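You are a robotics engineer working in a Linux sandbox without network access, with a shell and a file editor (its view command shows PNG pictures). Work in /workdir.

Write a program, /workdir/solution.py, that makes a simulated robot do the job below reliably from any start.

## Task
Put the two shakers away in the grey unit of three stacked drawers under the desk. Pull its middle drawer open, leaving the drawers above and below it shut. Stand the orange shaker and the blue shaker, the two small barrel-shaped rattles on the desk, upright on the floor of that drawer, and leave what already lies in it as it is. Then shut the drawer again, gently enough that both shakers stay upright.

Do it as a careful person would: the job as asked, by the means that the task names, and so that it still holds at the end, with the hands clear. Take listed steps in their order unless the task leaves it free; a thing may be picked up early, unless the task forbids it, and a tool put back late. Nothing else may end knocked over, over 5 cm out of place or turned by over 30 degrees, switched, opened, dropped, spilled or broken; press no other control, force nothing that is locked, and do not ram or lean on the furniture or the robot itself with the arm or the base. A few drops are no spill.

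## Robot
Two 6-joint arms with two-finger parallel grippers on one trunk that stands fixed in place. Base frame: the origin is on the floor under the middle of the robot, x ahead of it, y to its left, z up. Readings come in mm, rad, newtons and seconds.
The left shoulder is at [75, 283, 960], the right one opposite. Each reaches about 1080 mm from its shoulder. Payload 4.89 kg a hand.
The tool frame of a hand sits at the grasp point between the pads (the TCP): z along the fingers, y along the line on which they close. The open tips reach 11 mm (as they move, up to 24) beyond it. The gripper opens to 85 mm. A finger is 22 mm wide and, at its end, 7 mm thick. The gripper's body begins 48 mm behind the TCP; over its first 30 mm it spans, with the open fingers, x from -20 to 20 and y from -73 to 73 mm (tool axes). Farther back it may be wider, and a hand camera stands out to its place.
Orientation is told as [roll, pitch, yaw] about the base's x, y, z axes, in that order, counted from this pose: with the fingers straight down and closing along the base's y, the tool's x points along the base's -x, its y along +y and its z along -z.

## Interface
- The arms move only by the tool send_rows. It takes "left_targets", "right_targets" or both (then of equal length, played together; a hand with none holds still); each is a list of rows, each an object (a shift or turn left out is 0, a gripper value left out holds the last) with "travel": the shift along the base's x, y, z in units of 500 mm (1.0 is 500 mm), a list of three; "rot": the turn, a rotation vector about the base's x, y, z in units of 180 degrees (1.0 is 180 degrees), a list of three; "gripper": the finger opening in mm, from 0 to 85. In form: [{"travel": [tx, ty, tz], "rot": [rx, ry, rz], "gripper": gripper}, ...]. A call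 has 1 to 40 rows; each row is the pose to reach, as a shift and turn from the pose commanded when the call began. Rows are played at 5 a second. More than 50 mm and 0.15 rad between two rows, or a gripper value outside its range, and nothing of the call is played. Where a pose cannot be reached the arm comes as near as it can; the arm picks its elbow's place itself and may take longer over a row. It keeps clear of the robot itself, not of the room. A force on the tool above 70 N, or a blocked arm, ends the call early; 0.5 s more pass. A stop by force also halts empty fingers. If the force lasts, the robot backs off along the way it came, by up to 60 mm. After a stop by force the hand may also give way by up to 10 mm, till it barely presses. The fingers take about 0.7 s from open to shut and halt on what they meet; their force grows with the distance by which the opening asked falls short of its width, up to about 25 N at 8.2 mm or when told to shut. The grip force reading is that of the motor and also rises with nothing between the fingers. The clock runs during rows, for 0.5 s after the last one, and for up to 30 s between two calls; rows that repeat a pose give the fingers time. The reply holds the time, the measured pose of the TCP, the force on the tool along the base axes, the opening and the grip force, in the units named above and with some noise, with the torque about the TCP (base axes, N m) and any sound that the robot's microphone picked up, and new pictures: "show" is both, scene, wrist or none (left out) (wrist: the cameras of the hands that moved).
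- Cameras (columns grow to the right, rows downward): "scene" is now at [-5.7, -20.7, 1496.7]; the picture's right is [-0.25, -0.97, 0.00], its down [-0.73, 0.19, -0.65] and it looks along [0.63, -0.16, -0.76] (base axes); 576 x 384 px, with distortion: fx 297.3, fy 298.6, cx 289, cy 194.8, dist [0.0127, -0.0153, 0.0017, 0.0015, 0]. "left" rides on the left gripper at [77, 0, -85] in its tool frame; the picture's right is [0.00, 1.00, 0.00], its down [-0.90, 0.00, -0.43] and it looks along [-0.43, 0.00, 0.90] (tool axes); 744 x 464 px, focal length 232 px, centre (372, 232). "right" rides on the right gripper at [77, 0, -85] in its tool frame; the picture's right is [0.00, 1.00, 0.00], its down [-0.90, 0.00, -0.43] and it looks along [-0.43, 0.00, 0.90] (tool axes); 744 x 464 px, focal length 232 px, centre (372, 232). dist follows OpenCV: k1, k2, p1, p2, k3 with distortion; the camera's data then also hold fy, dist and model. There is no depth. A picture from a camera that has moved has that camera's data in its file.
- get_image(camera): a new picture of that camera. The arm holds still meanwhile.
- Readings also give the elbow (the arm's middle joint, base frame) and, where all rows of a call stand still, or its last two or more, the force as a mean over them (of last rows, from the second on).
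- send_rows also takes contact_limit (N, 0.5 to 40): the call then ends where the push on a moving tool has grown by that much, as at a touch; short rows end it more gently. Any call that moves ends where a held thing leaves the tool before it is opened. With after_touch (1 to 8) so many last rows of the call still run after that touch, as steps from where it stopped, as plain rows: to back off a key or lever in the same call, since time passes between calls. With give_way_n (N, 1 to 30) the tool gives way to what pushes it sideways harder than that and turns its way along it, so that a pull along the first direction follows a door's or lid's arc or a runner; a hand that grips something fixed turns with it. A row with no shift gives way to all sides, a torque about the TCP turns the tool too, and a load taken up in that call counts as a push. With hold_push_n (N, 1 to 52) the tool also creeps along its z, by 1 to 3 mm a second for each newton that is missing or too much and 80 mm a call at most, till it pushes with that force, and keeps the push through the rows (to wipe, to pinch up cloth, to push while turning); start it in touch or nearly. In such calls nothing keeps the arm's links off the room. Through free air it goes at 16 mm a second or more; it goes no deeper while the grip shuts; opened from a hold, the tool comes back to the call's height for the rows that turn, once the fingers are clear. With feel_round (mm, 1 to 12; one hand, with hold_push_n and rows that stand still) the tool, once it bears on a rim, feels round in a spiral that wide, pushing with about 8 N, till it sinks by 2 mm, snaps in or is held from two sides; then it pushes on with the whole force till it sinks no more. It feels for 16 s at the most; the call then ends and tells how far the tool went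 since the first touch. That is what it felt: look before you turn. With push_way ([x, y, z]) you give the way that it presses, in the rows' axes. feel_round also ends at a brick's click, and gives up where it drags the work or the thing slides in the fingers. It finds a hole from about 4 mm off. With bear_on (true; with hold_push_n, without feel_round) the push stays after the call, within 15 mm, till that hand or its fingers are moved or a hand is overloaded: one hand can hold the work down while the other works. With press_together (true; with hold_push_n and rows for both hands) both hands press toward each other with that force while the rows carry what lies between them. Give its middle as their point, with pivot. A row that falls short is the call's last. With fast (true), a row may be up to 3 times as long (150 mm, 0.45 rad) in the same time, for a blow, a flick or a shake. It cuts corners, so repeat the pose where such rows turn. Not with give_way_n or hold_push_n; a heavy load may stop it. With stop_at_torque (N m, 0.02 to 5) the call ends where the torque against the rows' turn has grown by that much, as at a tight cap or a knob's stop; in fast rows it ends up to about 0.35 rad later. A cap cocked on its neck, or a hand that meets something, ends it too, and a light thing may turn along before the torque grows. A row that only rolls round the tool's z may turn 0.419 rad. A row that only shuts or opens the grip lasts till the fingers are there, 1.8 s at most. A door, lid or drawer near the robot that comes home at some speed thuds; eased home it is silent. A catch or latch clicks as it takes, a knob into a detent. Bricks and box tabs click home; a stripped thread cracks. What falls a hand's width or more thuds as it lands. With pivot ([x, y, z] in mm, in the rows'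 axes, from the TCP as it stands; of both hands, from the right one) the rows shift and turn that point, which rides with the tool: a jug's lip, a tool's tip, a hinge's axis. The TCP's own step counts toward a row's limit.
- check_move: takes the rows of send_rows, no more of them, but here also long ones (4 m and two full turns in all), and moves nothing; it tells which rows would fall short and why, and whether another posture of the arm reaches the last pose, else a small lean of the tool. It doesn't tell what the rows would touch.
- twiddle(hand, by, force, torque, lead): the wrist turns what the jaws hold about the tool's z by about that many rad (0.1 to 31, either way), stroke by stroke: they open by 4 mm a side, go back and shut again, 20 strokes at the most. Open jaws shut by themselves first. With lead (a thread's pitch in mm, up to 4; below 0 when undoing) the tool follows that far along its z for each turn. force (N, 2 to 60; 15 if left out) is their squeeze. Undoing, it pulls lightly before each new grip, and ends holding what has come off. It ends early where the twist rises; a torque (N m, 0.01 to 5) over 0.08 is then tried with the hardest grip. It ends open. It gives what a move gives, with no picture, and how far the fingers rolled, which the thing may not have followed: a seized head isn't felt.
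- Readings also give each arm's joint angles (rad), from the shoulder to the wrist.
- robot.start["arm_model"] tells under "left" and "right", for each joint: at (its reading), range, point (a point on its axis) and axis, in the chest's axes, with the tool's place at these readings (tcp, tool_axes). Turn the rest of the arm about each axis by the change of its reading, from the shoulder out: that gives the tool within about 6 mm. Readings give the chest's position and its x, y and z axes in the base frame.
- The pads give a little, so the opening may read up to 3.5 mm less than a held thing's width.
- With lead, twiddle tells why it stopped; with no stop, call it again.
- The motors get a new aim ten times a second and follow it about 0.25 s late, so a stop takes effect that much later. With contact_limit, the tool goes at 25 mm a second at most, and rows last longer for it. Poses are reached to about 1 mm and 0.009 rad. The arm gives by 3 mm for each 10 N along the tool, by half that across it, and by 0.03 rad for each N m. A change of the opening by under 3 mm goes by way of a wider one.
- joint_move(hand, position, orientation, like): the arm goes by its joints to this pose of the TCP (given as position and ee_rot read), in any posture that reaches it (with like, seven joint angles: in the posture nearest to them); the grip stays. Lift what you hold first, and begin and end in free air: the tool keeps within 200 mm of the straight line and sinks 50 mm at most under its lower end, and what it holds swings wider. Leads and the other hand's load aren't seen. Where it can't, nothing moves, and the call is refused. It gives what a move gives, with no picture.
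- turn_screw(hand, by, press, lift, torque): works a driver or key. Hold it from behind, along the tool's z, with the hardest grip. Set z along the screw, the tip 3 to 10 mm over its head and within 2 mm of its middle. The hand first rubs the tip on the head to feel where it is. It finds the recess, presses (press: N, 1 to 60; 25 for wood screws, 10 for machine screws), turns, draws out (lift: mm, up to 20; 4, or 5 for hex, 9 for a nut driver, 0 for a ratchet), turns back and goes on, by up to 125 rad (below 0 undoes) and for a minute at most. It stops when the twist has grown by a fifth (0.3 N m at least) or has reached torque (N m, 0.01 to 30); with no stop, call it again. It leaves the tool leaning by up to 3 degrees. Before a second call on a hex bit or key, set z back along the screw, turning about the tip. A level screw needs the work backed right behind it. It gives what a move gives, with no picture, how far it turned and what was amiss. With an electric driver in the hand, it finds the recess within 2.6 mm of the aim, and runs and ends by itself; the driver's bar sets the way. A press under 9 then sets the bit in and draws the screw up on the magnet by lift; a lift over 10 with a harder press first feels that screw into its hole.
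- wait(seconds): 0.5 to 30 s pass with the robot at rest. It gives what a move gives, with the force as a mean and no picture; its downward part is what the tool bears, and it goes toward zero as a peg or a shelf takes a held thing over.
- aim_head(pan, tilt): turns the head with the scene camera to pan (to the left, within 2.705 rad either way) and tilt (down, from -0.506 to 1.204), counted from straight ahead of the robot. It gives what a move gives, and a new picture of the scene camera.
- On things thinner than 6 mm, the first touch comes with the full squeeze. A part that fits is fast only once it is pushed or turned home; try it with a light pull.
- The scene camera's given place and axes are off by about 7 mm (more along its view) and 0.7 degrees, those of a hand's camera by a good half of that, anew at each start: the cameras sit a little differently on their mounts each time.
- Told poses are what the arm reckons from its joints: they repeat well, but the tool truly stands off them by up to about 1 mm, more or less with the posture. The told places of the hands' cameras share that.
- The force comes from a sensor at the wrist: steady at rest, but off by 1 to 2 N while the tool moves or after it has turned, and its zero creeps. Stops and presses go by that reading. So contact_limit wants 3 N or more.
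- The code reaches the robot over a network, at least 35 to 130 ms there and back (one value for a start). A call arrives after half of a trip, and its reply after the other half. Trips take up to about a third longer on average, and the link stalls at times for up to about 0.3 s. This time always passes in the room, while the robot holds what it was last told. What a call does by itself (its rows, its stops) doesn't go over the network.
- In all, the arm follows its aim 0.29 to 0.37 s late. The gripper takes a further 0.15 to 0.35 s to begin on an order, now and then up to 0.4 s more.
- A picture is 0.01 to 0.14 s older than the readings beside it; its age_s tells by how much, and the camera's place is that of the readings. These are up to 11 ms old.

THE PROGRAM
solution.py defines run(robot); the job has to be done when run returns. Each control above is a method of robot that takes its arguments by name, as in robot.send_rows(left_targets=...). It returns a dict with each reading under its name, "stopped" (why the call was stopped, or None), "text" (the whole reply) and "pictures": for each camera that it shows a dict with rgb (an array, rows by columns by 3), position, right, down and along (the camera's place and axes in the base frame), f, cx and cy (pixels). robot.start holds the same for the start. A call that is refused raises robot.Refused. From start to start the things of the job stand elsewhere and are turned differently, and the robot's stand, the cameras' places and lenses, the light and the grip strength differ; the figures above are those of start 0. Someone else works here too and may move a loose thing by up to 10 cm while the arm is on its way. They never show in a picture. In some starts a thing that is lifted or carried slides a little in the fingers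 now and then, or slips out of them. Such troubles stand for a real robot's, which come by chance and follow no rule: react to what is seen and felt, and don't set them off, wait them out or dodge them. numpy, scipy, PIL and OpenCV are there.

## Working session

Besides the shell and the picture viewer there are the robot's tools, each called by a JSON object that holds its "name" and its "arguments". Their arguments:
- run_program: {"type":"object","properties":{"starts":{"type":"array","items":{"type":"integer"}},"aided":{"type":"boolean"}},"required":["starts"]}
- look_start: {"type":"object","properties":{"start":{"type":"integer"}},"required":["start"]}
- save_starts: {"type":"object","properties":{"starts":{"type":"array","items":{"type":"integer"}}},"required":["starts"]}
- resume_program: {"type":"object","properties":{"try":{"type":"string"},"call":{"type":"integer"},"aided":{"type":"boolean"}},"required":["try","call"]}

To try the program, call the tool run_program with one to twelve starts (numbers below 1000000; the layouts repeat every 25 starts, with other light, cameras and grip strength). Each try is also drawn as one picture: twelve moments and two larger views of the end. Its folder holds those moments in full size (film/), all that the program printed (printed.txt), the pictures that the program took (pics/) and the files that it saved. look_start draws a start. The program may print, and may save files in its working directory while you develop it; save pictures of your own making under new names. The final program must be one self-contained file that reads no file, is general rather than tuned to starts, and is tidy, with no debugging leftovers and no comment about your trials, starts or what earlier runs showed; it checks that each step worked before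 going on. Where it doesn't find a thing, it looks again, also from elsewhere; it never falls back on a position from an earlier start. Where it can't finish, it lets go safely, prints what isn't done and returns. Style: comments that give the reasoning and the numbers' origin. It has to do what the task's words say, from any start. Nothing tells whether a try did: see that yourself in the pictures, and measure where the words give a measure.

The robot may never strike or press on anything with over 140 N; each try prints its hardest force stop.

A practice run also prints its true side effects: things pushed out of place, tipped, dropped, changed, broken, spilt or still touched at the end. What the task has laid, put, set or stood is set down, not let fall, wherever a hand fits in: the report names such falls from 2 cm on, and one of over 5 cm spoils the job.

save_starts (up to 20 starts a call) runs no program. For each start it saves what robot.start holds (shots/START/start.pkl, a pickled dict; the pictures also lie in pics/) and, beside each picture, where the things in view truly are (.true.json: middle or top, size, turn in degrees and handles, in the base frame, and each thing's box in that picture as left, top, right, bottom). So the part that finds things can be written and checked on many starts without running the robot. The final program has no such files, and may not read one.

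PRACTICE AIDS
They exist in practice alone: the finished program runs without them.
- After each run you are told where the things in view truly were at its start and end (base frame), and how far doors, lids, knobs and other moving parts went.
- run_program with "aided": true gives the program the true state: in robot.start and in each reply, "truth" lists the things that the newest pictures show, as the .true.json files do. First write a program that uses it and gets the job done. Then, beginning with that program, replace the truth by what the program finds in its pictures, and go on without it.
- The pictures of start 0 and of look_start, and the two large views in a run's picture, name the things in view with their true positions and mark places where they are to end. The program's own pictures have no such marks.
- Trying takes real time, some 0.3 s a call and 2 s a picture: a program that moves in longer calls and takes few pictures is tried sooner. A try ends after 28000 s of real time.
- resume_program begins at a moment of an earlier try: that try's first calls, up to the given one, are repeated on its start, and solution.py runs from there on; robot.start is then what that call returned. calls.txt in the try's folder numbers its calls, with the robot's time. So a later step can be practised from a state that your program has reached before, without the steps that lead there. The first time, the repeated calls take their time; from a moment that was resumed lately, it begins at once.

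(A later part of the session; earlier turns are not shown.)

```bash
cd /workdir/dev; wc -l src/*.py dbg.py; cat src/0_head.py src/a_arm.py src/b_room.py src/c_move.py
```

```text
   11 src/0_head.py
  122 src/a_arm.py
  123 src/b_room.py
  144 src/c_move.py
  136 src/d_view.py
  137 src/e_shaker.py
  209 src/f_plan.py
  360 src/g_job.py
   33 dbg.py
 1275 total
"""Put the two shakers away in the middle drawer of the unit under the desk."""

from itertools import chain, islice

import cv2
import numpy as np
from scipy.ndimage import map_coordinates
from scipy.sparse.csgraph import dijkstra
from scipy.spatial.distance import cdist
from scipy.spatial.transform import Rotation, Slerp

UP = np.array([0.0, 0.0, 1.0])
HANDS = {"left": 1.0, "right": -1.0}


class Failed(Exception):
    """A step did not work; the message says what is wrong."""


def unit(v):
    v = np.asarray(v, float)
    return v / np.linalg.norm(v, axis=-1, keepdims=True)


def dot(a, b):
    return (a * b).sum(-1)


def turned(axis, angle):
    """Rotation matrices about one axis, for one angle or for many."""
    return Rotation.from_rotvec(np.multiply.outer(angle, axis)).as_matrix()


def tool_axes(z, y):
    """The tool frame (as columns) with the fingers along z that close along y."""
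    z = unit(z)
    y = unit(y - z * dot(y, z)[..., None])
    return np.stack([np.cross(y, z), y, z], -1)


# ---------------------------------------------------------------- the arms
# The lengths (mm) and ranges (rad) are those of robot.start["arm_model"], with the joints
# turned back to zero. The right arm is the left one's mirror image. The robot keeps itself
# clear of its own body only, so the program needs this model to keep it clear of the room.

MOUNT = np.array([60.0, 420.0, 960.0])
UPPER_ARM, FOREARM, WRIST_SIDE, WRIST_LINK, HAND_LENGTH = 425.0, 392.0, 134.0, 100.0, 242.0
# The wrist's bend is kept between 0 and pi, as the arms start: both ends are singular.
JOINT_LOW = np.array([-2.967, -1.658, 0.035, -1.152, 0.15, -3.054])
JOINT_HIGH = np.array([2.967, 1.955, 2.862, 4.765, np.pi - 0.15, 3.054])
# What counts as a comfortable distance from each joint's limit. The elbow wants most,
# because near the straight arm a few mm use up much of its angle.
JOINT_SLACK = np.array([0.2, 0.1, 0.35, 0.15, 0.3, 0.12])
FINGERS_DOWN = np.diag([-1.0, 1.0, -1.0])


def arm_plane(pan):
    """The outward direction in the arm's plane, and the plane's normal."""
    c, s = np.cos(pan), np.sin(pan)
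    return np.stack([c, -s, 0 * c], -1), np.stack([s, c, 0 * c], -1)


def joints_for(hand, position, axes):
    """Inverse kinematics, elbow up. Out of reach gives a straight elbow, below its range."""
    mirror = np.array([1.0, HANDS[hand], 1.0])
    tcp, z, x = np.broadcast_arrays(position * mirror - MOUNT, axes[..., 2] * mirror,
                                    axes[..., 0] * mirror)
    wrist = tcp - HAND_LENGTH * z
    radius = np.maximum(np.hypot(wrist[..., 0], wrist[..., 1]), WRIST_SIDE)
    pan = -np.arctan2(wrist[..., 1], wrist[..., 0]) - np.arcsin(WRIST_SIDE / radius)
    out, normal = arm_plane(pan)
    bend = np.arccos(np.clip(-dot(z, normal), -1, 1))
    link = unit(np.cross(z, normal) + 1e-9 * out)
    roll = np.arctan2(dot(np.cross(z, link), x), -dot(link, x))
    reach = wrist - WRIST_LINK * link
    r, h = dot(reach, out), reach[..., 2]
    cosine = (r * r + h * h - UPPER_ARM ** 2 - FOREARM ** 2) / (2 * UPPER_ARM * FOREARM)
    elbow = np.arccos(np.clip(cosine, -1, 1))
    lift = np.arctan2(r, h) - np.arctan2(FOREARM * np.sin(elbow), UPPER_ARM + FOREARM * np.cos(elbow))
    pitch = lift + elbow - np.arctan2(-link[..., 2], dot(link, out))
    wrap = (JOINT_LOW[3] + JOINT_HIGH[3]) / 2 - np.pi
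    return np.stack([pan, lift, elbow, (pitch - wrap) % (2 * np.pi) + wrap, bend, roll], -1)


def skeleton(hand, q):
    """Forward kinematics: the joints' places, the arm plane's normal and the tool's pose."""
    out, normal = arm_plane(q[..., 0])
    lift, elbow, pitch, bend, roll = (q[..., i, None] for i in range(1, 6))
    shoulder = MOUNT + 0 * out
    middle = shoulder + UPPER_ARM * (np.sin(lift) * out + np.cos(lift) * UP)
    end = middle + FOREARM * (np.sin(lift + elbow) * out + np.cos(lift + elbow) * UP)
    link = np.cos(lift + elbow - pitch) * out - np.sin(lift + elbow - pitch) * UP
    wrist = end - WRIST_SIDE * normal + WRIST_LINK * link
    z = -normal * np.cos(bend) - np.cross(link, normal) * np.sin(bend)
    x = -link * np.cos(roll) + np.cross(z, link) * np.sin(roll)
    mirror = np.array([1.0, HANDS[hand], 1.0])
    shoulder, middle, end, wrist, normal, z, x = (
        v * mirror for v in (shoulder, middle, end, wrist, normal, z, x))
    axes = np.stack([x, np.cross(z, x), z], -1)
    return shoulder, middle, end, wrist, normal, wrist + HAND_LENGTH * z, axes


def tool_pose(hand, q):
    return skeleton(hand, q)[-2:]


def joint_ease(q):
    """1 or more where every joint is comfortably inside its range, below 0 outside it."""
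    return (np.minimum(q - JOINT_LOW, JOINT_HIGH - q) / JOINT_SLACK).min(-1)


def arm_balls(hand, q, opening):
    """The arm wrapped in balls: (centres, radii) of the arm, the hand and the fingertips."""
    shoulder, middle, end, wrist, normal, tcp, axes = skeleton(hand, q)
    inner = end - WRIST_SIDE * normal
    # Tubes as (from, to, radius, balls); the upper arm runs 138 mm beside the arm's plane.
    tubes = [(shoulder - 138 * normal, middle - 138 * normal, 54, 7),
             (middle - 20 * normal, middle - 147 * normal, 58, 3),
             (middle - 7 * normal, end - 7 * normal, 41, 10),
             (end + 13 * normal, inner, 43, 4),
             (inner, wrist + 0.1 * (wrist - inner), 43, 3),
             (wrist - 20 * axes[..., 2], wrist + 80 * axes[..., 2], 43, 3)]
    centres = np.stack([a + (b - a) * t for a, b, _, n in tubes for t in np.linspace(0, 1, n)], -2)
    radii = np.array([r for _, _, r, n in tubes for _ in range(n)], float)
    # x, y, z in the tool frame and radius: the gripper's body, its linkage, the camera.
    half = opening / 2
    body = np.array([(0, 0, -125, 42), (0, 0, -95, 42), (82, 0, -96, 33), (50, 0, -120, 25)]
                    + [(0, y, -66, 24) for y in (-50, -25, 0, 25, 50)]
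                    + [(0, s * (half + 17), -36, 17) for s in (-1, 1)], float)
    tips = np.array([(0, s * (half + 3), z, 12) for s in (-1, 1) for z in (-12, 9)], float)
    to_base = np.swapaxes(axes, -1, -2)
    return [(centres, radii)] + [(tcp[..., None, :] + b[:, :3] @ to_base, b[:, 3]) for b in (body, tips)]


# ---------------------------------------------------------------- the furniture
# Sizes (mm) of the drawer unit, the desk and the shakers, triangulated from hand-camera
# pictures. They are told in the unit's frame: its origin is on the floor under the middle of
# the shut handles, u runs into the unit, v to the left, z up. Where that frame lies is found
# anew each time.

BAR_HEIGHTS = (162.0, 368.0, 518.0)
BAR_LENGTH, BAR_RADIUS = 170.0, 6.0
FRONT = 38.0                    # the drawer fronts, behind the bars
UNIT_HALF_WIDTH, UNIT_TOP = 210.0, 605.0
DRAWER_FLOOR = 312.0
DRAWER_INSIDE = (70.0, 482.0, 164.0)    # u from, u to (when shut) and half the width
DESK_TOP, DESK_EDGE, DESK_END = 750.0, -32.0, -380.0
SHAKER_HEIGHT, SHAKER_RADIUS = 90.0, 21.0
GOOD_GAP = 25.0                 # clearance that covers the cameras' and this model's errors


def box_gap(points, low, high):
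    """Signed distance from points to a box."""
    d = np.maximum(np.asarray(low) - points, points - np.asarray(high))
    return np.linalg.norm(np.maximum(d, 0), axis=-1) + np.minimum(d.max(-1), 0)


def ball_gap(a, b):
    """The least gap between two sets of (centres, radii)."""
    d = np.linalg.norm(a[0][..., :, None, :] - b[0][..., None, :, :], axis=-1)
    return (d - a[1][:, None] - b[1]).min((-1, -2))


class Shaker:
    """Where a shaker is: its middle, and its axis from foot to cap."""

    def __init__(self, centre, axis=UP):
        self.centre, self.axis = np.array(centre, float), unit(axis)

    @property
    def lean(self):
        return np.arccos(min(1.0, abs(self.axis[2])))

    @property
    def stands(self):
        return self.lean < 0.1

    @property
    def level(self):
        """The height of what it rests on: the desk's top or the drawer's floor."""
        return DESK_TOP if self.centre[2] > UNIT_TOP else DRAWER_FLOOR

    def balls(self):
        reach = SHAKER_HEIGHT / 2 - SHAKER_RADIUS
        return self.centre + np.outer([-reach, 0, reach], self.axis), np.full(3, SHAKER_RADIUS + 2)


class Room:
    """The unit's frame, the drawer's travel, and the clearance of an arm from everything."""

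    def __init__(self, x, y, yaw):
        self.place(x, y, yaw)
        self.pulled = 0.0
        self.shakers = {}

    def place(self, x, y, yaw):
        self.origin, self.yaw, self.axes = np.array([x, y, 0.0]), yaw, turned(UP, yaw)
        self.inward, self.leftward = self.axes[:, 0], self.axes[:, 1]

    def to_base(self, point):
        return self.origin + np.asarray(point, float) @ self.axes.T

    def to_unit(self, point):
        return (point - self.origin) @ self.axes

    def solid_boxes(self):
        half, out = DRAWER_INSIDE[2], self.pulled
        return [((DESK_EDGE, DESK_END, DESK_TOP - 40), (900, 3000, DESK_TOP)),
                ((FRONT, -UNIT_HALF_WIDTH, 0), (600, UNIT_HALF_WIDTH, UNIT_TOP)),
                ((-6, -BAR_LENGTH / 2, BAR_HEIGHTS[2] - 6), (FRONT, BAR_LENGTH / 2, BAR_HEIGHTS[2] + 6)),
                ((-3000, -3000, 0), (3000, -980, 3000)),                        # the side wall
                ((FRONT - out, -UNIT_HALF_WIDTH, 280), (57 - out, UNIT_HALF_WIDTH, 457)),
                ((57 - out, -half - 12, 280), (DRAWER_INSIDE[0] - out, half + 12, 430)),
                ((57 - out, -half - 12, 280), (FRONT + 20, -half, 430)),
                ((57 - out, half, 280), (FRONT + 20, half + 12, 430)),
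                ((57 - out, -half, 280), (FRONT + 20, half, DRAWER_FLOOR))]

    def cluttered_boxes(self):
        """Space left to other things. Only the fingertips, guided by sight, go in there."""
        half, out = DRAWER_INSIDE[2], self.pulled
        return [((310, DESK_END, DESK_TOP), (900, 3000, DESK_TOP + 115)),       # low equipment
                ((440, DESK_END, DESK_TOP), (900, 3000, 1400)),                 # bottles, screens
                ((280, 600, DESK_TOP), (900, 3000, 1200)),                      # a microphone
                ((57 - out, -half, 280), (FRONT + 20, half, DRAWER_FLOOR + 28)),
                ((-6 - out, -BAR_LENGTH / 2, BAR_HEIGHTS[1] - 6), (FRONT - out, BAR_LENGTH / 2, BAR_HEIGHTS[1] + 6))]

    def gap(self, hand, q, opening, other, skip=None):
        """The least clearance of the arm at the joint angles q (one set or many).

        other holds the other arm's balls; skip names a shaker that the hand is to touch."""
        arm, body, tips = arm_balls(hand, q, opening)
        centres = np.concatenate([arm[0], body[0], tips[0]], -2)
        radii = np.concatenate([arm[1], body[1], tips[1]])
        local, blunt = self.to_unit(centres), len(radii) - len(tips[1])
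        gaps = np.min([box_gap(local, *box) for box in self.solid_boxes()], 0) - radii
        # The fingertips are placed by sight to a few mm, so they need less room than the arm.
        gaps[..., blunt:] += 15
        clutter = np.min([box_gap(local[..., :blunt, :], *box) for box in self.cluttered_boxes()], 0)
        found = [gaps.min(-1), (clutter - radii[:blunt]).min(-1), ball_gap((centres, radii), other) - 15]
        # The robot's own beam, column and head, which the first balls of the upper arm adjoin.
        free = centres[..., 2:, :]
        trunk = np.minimum(box_gap(free, (-120, -555, 750), (175, 555, 800)),
                           np.hypot(free[..., 0], free[..., 1]) - np.where(free[..., 2] < 800, 90, 70))
        found.append((trunk - radii[2:]).min(-1))
        # The hand against its own upper arm, elbow and forearm (the first 18 balls).
        found.append(ball_gap((centres[..., len(arm[1]):, :], radii[len(arm[1]):]),
                              (arm[0][..., :18, :], arm[1][:18])))
        if skip is None:
            # An arm that is only passing keeps above the shakers, wherever they may be by now.
            above = box_gap(local, (DESK_EDGE, DESK_END, DESK_TOP), (900, 3000, DESK_TOP + SHAKER_HEIGHT))
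            found.append((above - radii).min(-1) + 10)
        for name, shaker in self.shakers.items():
            if name != skip:
                found.append(ball_gap((centres, radii), shaker.balls()) + 10)
        return np.min(found, 0)


# ---------------------------------------------------------------- moving

def other_hand(hand):
    return "right" if hand == "left" else "left"


def straight(start, end, spacing=5.0):
    """Closely spaced poses from one (position, axes) to another."""
    turn = Rotation.from_matrix(end[1] @ start[1].T).as_rotvec()
    count = 2 + int(max(np.linalg.norm(end[0] - start[0]), 300 * np.linalg.norm(turn)) / spacing)
    t = np.linspace(0, 1, count)[:, None]
    return start[0] + t * (end[0] - start[0]), Rotation.from_rotvec(t * turn).as_matrix() @ start[1]


def joint_line(a, b, spacing=0.02):
    return np.linspace(a, b, 2 + int(np.abs(b - a).max() / spacing))


class Driver:
    """The robot with its latest readings, and moves that keep clear of the room."""

    def __init__(self, robot):
        self.robot, self.now, self.room = robot, dict(robot.start), None
        self.random = np.random.default_rng(0)
        self.shifts = {hand: [] for hand in HANDS}

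    def call(self, control, **arguments):
        reply = getattr(self.robot, control)(**arguments)
        self.now.update(reply)
        return reply

    def picture(self, camera):
        """A new view; each one that shows the fingers wide open helps to place that camera."""
        picture = self.call("get_image", camera=camera)["pictures"][camera]
        if camera in HANDS and self.opening(camera) > 84 and len(self.shifts[camera]) < 5:
            contrast, shift = camera_shift(View(picture), *self.pose(camera))
            if contrast > 0.65:
                self.shifts[camera].append(shift)
        return View(picture, np.median(self.shifts.get(camera) or np.zeros((1, 3)), 0))

    def pose(self, hand):
        turn = Rotation.from_euler("xyz", self.now[hand + "_ee_rot"]).as_matrix()
        return np.array(self.now[hand + "_position"], float), turn @ FINGERS_DOWN

    def joints(self, hand):
        # The readings list seven angles; the third stands for a joint that this arm lacks.
        return np.delete(np.array(self.now[hand + "_joint angles"], float), 2)

    def opening(self, hand):
        return self.now[hand + "_width"]

    def force(self, hand):
        return np.array(self.now[hand + "_contact_force"], float)

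    def ease(self, hand, q, opening=85.0, skip=None, other_q=None):
        """How comfortable joint angles are: 1 or more is ample, 0 is at a limit or in touch."""
        other = other_hand(hand)
        parts = arm_balls(other, self.joints(other) if other_q is None else other_q, 85.0)
        balls = [np.concatenate(column) for column in zip(*parts)]
        flat = q.reshape(-1, 6)
        ease = joint_ease(flat)
        inside = np.flatnonzero(ease > 0)
        for some in np.array_split(inside, 1 + len(inside) // 500):
            if len(some):
                gap = self.room.gap(hand, flat[some], opening, balls, skip)
                ease[some] = np.minimum(ease[some], gap / GOOD_GAP)
        return ease.reshape(q.shape[:-1])

    def set_opening(self, hand, opening):
        return self.call("send_rows", **{hand + "_targets": [{"gripper": float(opening)}]})

    def follow(self, hand, path, step=40.0, opening=None, **options):
        """Play closely spaced poses at about step mm a row. Returns why it stopped, or None."""
        positions, axes = path
        shifts = np.linalg.norm(np.diff(positions, axis=0), axis=1)
        turns = Rotation.from_matrix(axes[1:] @ np.swapaxes(axes[:-1], 1, 2)).magnitude()
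        # 40 mm and 0.12 rad a row stay under the limits of 50 mm and 0.15 rad.
        rows_used = np.r_[0, np.cumsum(np.maximum(shifts / step, turns / 0.12) + 1e-9)]
        # Speed up and slow down over two rows, so that nothing held or carried is jolted.
        speeds = np.ones(int(rows_used[-1]) + 3)
        speeds[[1, -2]], speeds[[0, -1]] = 0.7, 0.3
        marks = np.minimum(np.cumsum(speeds) / speeds.sum() * rows_used[-1], rows_used[-1])
        places = np.stack([np.interp(marks, rows_used, c) for c in positions.T], 1)
        frames = Slerp(rows_used, Rotation.from_matrix(axes))(marks).as_matrix()
        for some in np.array_split(np.arange(len(marks)), 1 + (len(marks) - 1) // 40):
            position, frame = self.pose(hand)
            rows = [{"travel": ((places[i] - position) / 500).tolist(),
                     "rot": (Rotation.from_matrix(frames[i] @ frame.T).as_rotvec() / np.pi).tolist()}
                    for i in some]
            if opening is not None:
                rows[0]["gripper"] = float(opening)
            stopped = self.call("send_rows", **{hand + "_targets": rows}, **options)["stopped"]
            if stopped:
                return stopped
        return None

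    def move_to(self, hand, position, axes=None, **options):
        start = self.pose(hand)
        return self.follow(hand, straight(start, (position, start[1] if axes is None else axes)), **options)

    def move_by(self, hand, shift, **options):
        return self.move_to(hand, self.pose(hand)[0] + shift, **options)

    def route(self, hand, goal, opening):
        """Joint angles from here to the goal, by way of random clear postures where needed."""
        start = self.joints(hand)
        ends = self.ease(hand, np.array([start, goal]), opening)
        for wanted in (1.5, 1.0, 0.6, 0.3):
            nodes = start + (goal - start) * self.random.uniform(0, 1, (400, 1))
            nodes += self.random.normal(0, 1, nodes.shape) * self.random.uniform(0.1, 0.6, (400, 1))
            nodes = np.vstack([start, goal, nodes[self.ease(hand, nodes, opening) > wanted][:150]])
            # The joints near the shoulder sweep most, so their turns cost most.
            lengths = cdist(*[nodes * [3, 3, 2.5, 1.2, 1, 0.5]] * 2) + 0.05
            checked = set()
            for _ in range(300):
                before = dijkstra(lengths, indices=1, return_predecessors=True)[1]
                stops = [0]
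                while stops[-1] > 1 or stops == [0]:
                    stops.append(before[stops[-1]])
                if stops[-1] != 1:
                    break
                for a, b in sorted(set(zip(stops, stops[1:])) - checked):
                    line = joint_line(nodes[a], nodes[b], 0.03)
                    # Close to a tight start or goal, no more room is asked than there is.
                    need = np.min([np.full(len(line), wanted)]
                                  + [ends[i] - 0.1 + 2 * np.abs(line - nodes[i]).max(1) for i in (0, 1)], 0)
                    if (self.ease(hand, line, opening) < need).any():
                        lengths[a, b] = lengths[b, a] = np.inf
                        break
                    checked.add((a, b))
                else:
                    return np.vstack([joint_line(nodes[a], nodes[b]) for a, b in zip(stops, stops[1:])])
        raise Failed(f"no clear way for the {hand} arm")

    def travel(self, hand, goal, opening=85.0):
        """Take the empty hand through free air to these joint angles."""
        if np.abs(goal - self.joints(hand)).max() < 0.01:
            return
        way = self.route(hand, goal, max(opening, self.opening(hand)))
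        stopped = self.follow(hand, tool_pose(hand, way), opening=opening)
        if stopped or np.linalg.norm(self.pose(hand)[0] - tool_pose(hand, goal)[0]) > 15:
            raise Failed(f"the {hand} arm did not arrive ({stopped or 'fell short'})")
```

```bash
cd /workdir/dev; cat src/d_view.py src/e_shaker.py
```

```text
# ---------------------------------------------------------------- pictures

# The hand camera's place and its axes (right, down, along, as columns) in the tool frame.
CAMERA_AT = np.array([77.0, 0.0, -85.0])
CAMERA_AXES = np.array([[0.0, 1.0, 0.0], [-0.902, 0.0, -0.431], [-0.431, 0.0, 0.902]]).T
FINGER_ROW = 268        # the fingers show in a hand camera's picture from this row down


def lattice(*ranges):
    """All combinations of the values, as rows."""
    return np.stack(np.meshgrid(*ranges, indexing="ij"), -1).reshape(-1, len(ranges))


def climb(score, start, steps, rounds, width=1):
    """(score, parameters) at the nearest peak: a grid search that halves its steps."""
    offsets = lattice(*[np.arange(-width, width + 1)] * len(steps)) * steps
    best = np.array(start, float)
    for _ in range(rounds):
        for _ in range(6):
            scores = score(best + offsets)
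            step = offsets[np.argmax(scores)]
            best += step
            if not step.any():
                break
        offsets = offsets / 2
    return scores.max(), best


class View:
    """A picture with its camera's geometry; shift corrects its place, in the camera's axes."""

    def __init__(self, picture, shift=(0.0, 0.0, 0.0)):
        self.axes = np.array([picture["right"], picture["down"], picture["along"]], float).T
        self.position = np.array(picture["position"], float) + self.axes @ shift
        self.focal = np.array([picture["f"], picture.get("fy", picture["f"])])
        self.centre = np.array([picture["cx"], picture["cy"]])
        self.dist = picture.get("dist")
        # In logarithms a change of light adds the same everywhere; the 8 tames dark grain.
        self.log = np.log(cv2.GaussianBlur(picture["rgb"].astype(np.float32), (0, 0), 0.7) + 8)
        self.light = self.log.mean(-1)

    def project(self, points):
        """Pixels (column, row) of points in the base frame; far outside for those behind."""
        local = (points - self.position) @ self.axes
        xy = local[..., :2] / np.maximum(local[..., 2:], 1.0)
        if self.dist is not None:
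            k1, k2, p1, p2, k3 = self.dist
            r = np.minimum(dot(xy, xy), 3.0)[..., None]
            xy = xy * (1 + r * (k1 + r * (k2 + r * k3)) + 2 * (xy @ [p2, p1])[..., None]) + r * [p2, p1]
        return np.where(local[..., 2:] > 1.0, xy * self.focal + self.centre, -1e4)

    def sample(self, image, points, outside=0.0):
        """The values of a one-channel image of this view where the points show."""
        pixels = self.project(points)
        return map_coordinates(image, [pixels[..., 1], pixels[..., 0]], order=1, cval=outside)

    def pixel_size(self, point):
        """The mm that one pixel spans at this point."""
        return max(50.0, (point - self.position) @ self.axes[:, 2]) / self.focal[0]


def camera_shift(view, position, axes):
    """(contrast, shift): how far a hand camera sits from its told place, in its own axes.

    Each fingertip shows the camera a pale flank of known size. Fitting the two flanks takes
    out the mount's error of several mm, which is most of the error near the fingers."""
    y, z = np.array([44.5, 50.0]), np.array([-26.0, 10.0])      # with the fingers wide open
    along, across = np.linspace(*z, 10)[1:-1], np.linspace(*y, 5)[1:-1]
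    edge = np.vstack([lattice([11], y[:1], along), lattice([11], y[1:], along),
                      lattice([11], across, z[:1]), lattice([11], across, z[1:])])
    inward = np.repeat([[0, 1, 0], [0, -1, 0], [0, 0, 1], [0, 0, -1]], [8, 8, 3, 3], 0)
    edge, inward = (np.vstack([a, a * [1, -1, 1]]) @ axes.T for a in (edge, inward))

    def contrast(shifts, reach):
        points = position + edge - (shifts @ view.axes.T)[:, None]
        step = view.sample(view.light, points + reach * inward) - view.sample(view.light, points - reach * inward)
        # The inner edge borders the dark pad. The others may border anything, even white.
        step = np.where(np.arange(len(edge)) % 22 < 8, step, 0.7 * np.abs(step))
        return np.clip(step, -0.3, 0.3).mean(1) / 0.3

    shifts = lattice(np.arange(-10.0, 11), np.arange(-10.0, 11), np.arange(-15.0, 16, 1.5))
    start = shifts[np.argmax(contrast(shifts, 1.0))]
    return climb(lambda shifts: contrast(shifts, 0.7), start, [0.5, 0.5, 0.5], 2)


# ---------------------------------------------------------------- seeing the drawer unit

def bar_scores(view, poses, height, count):
    """For rows of (x, y, yaw), up to 1: how well a bar there matches a bright streak."""
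    middle = np.c_[poses[:, :2], np.full(len(poses), height)]
    along = np.c_[-np.sin(poses[:, 2]), np.cos(poses[:, 2]), np.zeros(len(poses))]
    across = unit(np.cross(along, middle - view.position))
    pixel, half = view.pixel_size(middle.mean(0)), BAR_LENGTH / 2

    def streak(lengths):
        points = middle[:, None] + lengths[:, None] * along[:, None]
        a, b, c, d = (view.sample(view.light, points + width * across[:, None], 6.0)
                      for width in (-1.8, 1.8, -BAR_RADIUS - 1.5 * pixel, BAR_RADIUS + 1.5 * pixel))
        # The polished bar's core is some 7 mm wide and at least half as bright again as the front.
        return np.clip((np.minimum((a + b) / 2, 5.6) - np.maximum(c, d)) / 0.5, 0, 1).mean(1)

    beyond = np.outer([-1, 1], half + pixel + np.array([0, 6, 12])).ravel()
    return streak(np.linspace(pixel - half, half - pixel, count)) - 0.3 * streak(beyond)


def find_unit(view, middle, reach, yaws):
    """(score, (x, y, yaw)) of three bars above each other, within reach of the point middle."""
    pixel = view.pixel_size(np.r_[middle[:2], BAR_HEIGHTS[1]])
    # The yaws are only worth trying where all three heights show something thin and bright.
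    size = 2 * int(2 + 2 * BAR_RADIUS / pixel) + 1
    thin = cv2.morphologyEx(view.light, cv2.MORPH_TOPHAT, np.ones((size, size), np.uint8))
    thin = cv2.dilate(thin, np.ones((3, 3), np.uint8))
    offsets = np.arange(-reach, reach, max(4.0, 1.4 * pixel))
    places = middle[:2] + lattice(offsets, offsets)
    hint = np.min([view.sample(thin, np.c_[places, np.full(len(places), z)]) for z in BAR_HEIGHTS], 0)
    places = places[np.argsort(-hint)[:800]]
    poses = np.c_[np.repeat(places, len(yaws), 0), np.tile(yaws, len(places))]

    def score(poses, count):
        each = np.array([bar_scores(view, poses, z, count) for z in BAR_HEIGHTS])
        return (each.mean(0) + each.min(0)) / 2

    starts = poses[np.argsort(-score(poses, 8))[:6]]
    return max((climb(lambda poses: score(poses, 30), start, [pixel, pixel, 0.03], 4) for start in starts),
               key=lambda found: found[0])


def find_bar(view, room, reach):
    """(score, u): how far the middle bar stands from where the room has it, seen from close."""
    shifts = np.arange(-reach, reach, 0.5)
    places = room.to_base([-room.pulled, 0, 0]) + np.outer(shifts, room.inward)
    scores = bar_scores(view, np.c_[places[:, :2], np.full(len(shifts), room.yaw)], BAR_HEIGHTS[1], 30)
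    # The peak is flat-topped, so its middle is surer than its highest point.
    weights = np.maximum(scores - 0.5 * scores.max(), 0) * (np.abs(shifts - shifts[np.argmax(scores)]) < 12)
    return scores.max(), (weights @ shifts) / (weights.sum() + 1e-9)

# ---------------------------------------------------------------- seeing the shakers

BAND, BEVEL = 15.0, 5.0     # half the height of the dark band; the radius of the rounded ends


def tint(view, name):
    """How much more orange, or more blue, each pixel is than grey is in the room's warm light.

    Grey things lie near 0 (they get warmer with shade), a shaker at 0.3 to 0.8. Orange is
    told by green against blue, because the reddish floor has little of that."""
    red, green, blue = np.moveaxis(view.log, -1, 0)
    if name == "orange":
        return green - blue + 0.08 * view.light - 0.6
    return blue - red - 0.15 * view.light + 1.16


def outlines(eye, centres, axes):
    """Where shakers' coloured parts end as seen from eye: points, outward normals, lengths."""
    towards = eye - centres
    axes = axes * np.where(dot(towards, axes) < 0, -1, 1)[:, None]       # towards the eye's end
    aside = towards - axes * dot(towards, axes)[:, None] + 1e-6
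    limb = np.arccos(np.minimum(SHAKER_RADIUS / np.linalg.norm(aside, axis=1, keepdims=True), 0.999))
    # Both flanks, both borders of the band, the far end's near arc and the near end's far arc.
    counts, end = [12, 7, 7, 7, 14], SHAKER_HEIGHT / 2 - BEVEL
    angle = np.hstack([limb * np.repeat([-1, 1], 6), limb * np.tile(np.linspace(-0.8, 0.8, 7), 3),
                       limb + (2 * np.pi - 2 * limb) * np.linspace(0.04, 0.96, 14)])[..., None]
    height = np.r_[np.tile([-33, -26, -19, 19, 26, 33], 2), np.repeat([BAND, -BAND, -end, end], counts[1:])]
    bevel, sign = np.repeat([[0, 0, 0, BEVEL, BEVEL], [1, 1, -1, 1, 1]], counts, 1)[..., None]
    axes, front = axes[:, None], unit(aside)[:, None]
    radial = np.cos(angle) * front + np.sin(angle) * np.cross(axes, front)
    points = centres[:, None] + height[:, None] * axes + (SHAKER_RADIUS - bevel) * radial
    pieces = np.cross(axes, radial) * SHAKER_RADIUS * np.repeat(
        np.hstack([limb, 2 * limb / 7, (np.pi - limb) / 7]), [12, 21, 14], 1)[..., None]
    pieces[:, :12] = 7 * axes * np.repeat([-1, 1], 6)[:, None]
    rays = eye - points
    seen = sign * np.cross(pieces, rays) / dot(rays, rays)[..., None]
    return points + bevel * unit(seen), unit(seen), np.linalg.norm(seen, axis=-1)


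def fit_shaker(view, name, pose_of, starts, steps):
    """(score, Shaker) that best fits the picture; the score is 1 where all of the outline shows.

    pose_of turns rows of parameters into (middles, axes); starts are rows worth trying."""
    shade = tint(view, name)
    centres, axes = pose_of(starts)
    pixel = view.pixel_size(centres.mean(0))

    def match(rows, reach):
        points, normals, lengths = outlines(view.position, *pose_of(rows))
        inner = view.sample(shade, points - reach * normals)
        step = np.clip(inner - view.sample(shade, points + reach * normals, 9.0), -0.1, 0.4) / 0.4
        return (step * np.clip(inner / 0.2, 0, 1) * lengths).sum(1), lengths.sum(1)

    def merit(rows, reach):
        # Seen end-on, half a shaker passes for a whole one: so more outline counts for more.
        shown, whole = match(rows, reach)
        return shown / whole ** 0.3

    hint = np.max([view.sample(shade, centres + h * axes) for h in (-30, 30)], 0)
    starts = starts[hint >= min(0.12, hint.max())]
    merits = np.concatenate([merit(rows, 5.0) for rows in np.array_split(starts, 1 + len(starts) // 2000)])
    found = []
    for _ in range(4):
        rows = starts[np.argmax(merits)]
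        merits[(np.abs(starts - rows) < 2.5 * np.array(steps)).all(1)] = -1
        # A wide reach across the outline draws the fit in; a narrow one makes it exact.
        for reach, scale in ((max(3.0, 1.2 * pixel), 0.5), (max(1.0, 1.2 * pixel), 0.15)):
            rows = climb(lambda rows: merit(rows, reach), rows, scale * np.array(steps), 2)[1]
        found.append(rows)
    found, reach = np.array(found), max(2.0, 1.5 * pixel)
    best = found[[np.argmax(merit(found, reach))]]
    return np.divide(*match(best, reach))[0], Shaker(*(a[0] for a in pose_of(best)))


def find_shaker(view, name, room, low, high, level):
    """(score, Shaker) standing or lying at this level, between the corners low and high (u, v)."""
    def standing(rows):
        centres = room.to_base(np.c_[rows, np.full(len(rows), level + SHAKER_HEIGHT / 2)])
        return centres, UP + 0 * centres

    def lying(rows):
        centres = room.to_base(np.c_[rows[:, :2], np.full(len(rows), level + SHAKER_RADIUS)])
        return centres, turned(UP, rows[:, 2])[..., 0]

    headings = np.arange(0, np.pi, np.pi / 12)
    fits = [fit_shaker(view, name, standing, lattice(*map(np.arange, low, high, [6.0, 6.0])), [6.0, 6.0]),
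            fit_shaker(view, name, lying, lattice(*map(np.arange, low, high, [8.0, 8.0]), headings), [8.0, 8.0, 0.25])]
    note('fit', name, *[(round(float(f[0]), 2), room.to_unit(f[1].centre).round().tolist()) for f in fits])
    return max(fits, key=lambda fit: fit[0])


def find_slide(view, name, position):
    """(score, mm) by which an upright shaker has slid down from its grip at position."""
    def sunk(rows):
        return position - (GRIP_RISE + rows) * UP, UP + 0 * rows

    score, shaker = fit_shaker(view, name, sunk, lattice(np.arange(-12.0, 60, 4)), [4.0])
    return score, position[2] - GRIP_RISE - shaker.centre[2]


# ---------------------------------------------------------------- seeing what is free

CELL = 2.0      # mm, of the maps of the drawer's floor and the desk


def creases(view):
    """How much darker than on both sides each pixel is: edges of things, but not of shadows."""
    return cv2.morphologyEx(view.light, cv2.MORPH_BLACKHAT, np.ones((5, 5), np.uint8))


def find_floor(view, room):
    """(contrast, v): where the open drawer's floor lies, by the creases along its two sides."""
    u = np.arange(DRAWER_INSIDE[0] + 20, min(300, room.pulled), 6.0) - room.pulled
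    v = np.arange(-30.0, 31)
    dark = creases(view)
    sides = [view.sample(dark, room.to_base(lattice(u, v + side * (DRAWER_INSIDE[2] + 2), [DRAWER_FLOOR])))
             for side in (-1, 1)]
    profile = np.median(np.reshape(sides, (2, len(u), len(v))), 1).mean(0)
    return profile.max(), v[np.argmax(profile)]


def floor_spots(view, room):
    """Rows of (u, v, clearance) on the open drawer's floor, in the unit's frame.

    The white cable and plug differ from the pale floor only by their thin dark outlines."""
    u = np.arange(DRAWER_INSIDE[0], DRAWER_INSIDE[1], CELL) - room.pulled
    v = np.arange(-DRAWER_INSIDE[2], DRAWER_INSIDE[2], CELL)
    points = room.to_base(lattice(u, v, [DRAWER_FLOOR]))
    pale = np.median(view.sample(view.light, points))
    # Grain reaches 0.03 and an outline 0.1 or more; no shadow is three times darker than the floor.
    taken = (creases(view) > 0.055) | (view.light < pale - 1.1) | (tint(view, "orange") > 0.25)
    taken[FINGER_ROW:] = True
    taken = cv2.dilate(taken.astype(np.float32), np.ones((2, 2), np.uint8))
    free = (view.sample(taken, points, 1.0) < 0.5).reshape(len(u), len(v))
    clearance = CELL * cv2.distanceTransform(np.pad(free, 1).astype(np.uint8), cv2.DIST_L2, 5)[1:-1, 1:-1]
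    return np.c_[lattice(u[::8], v[::8]), clearance[::8, ::8].ravel()]
```

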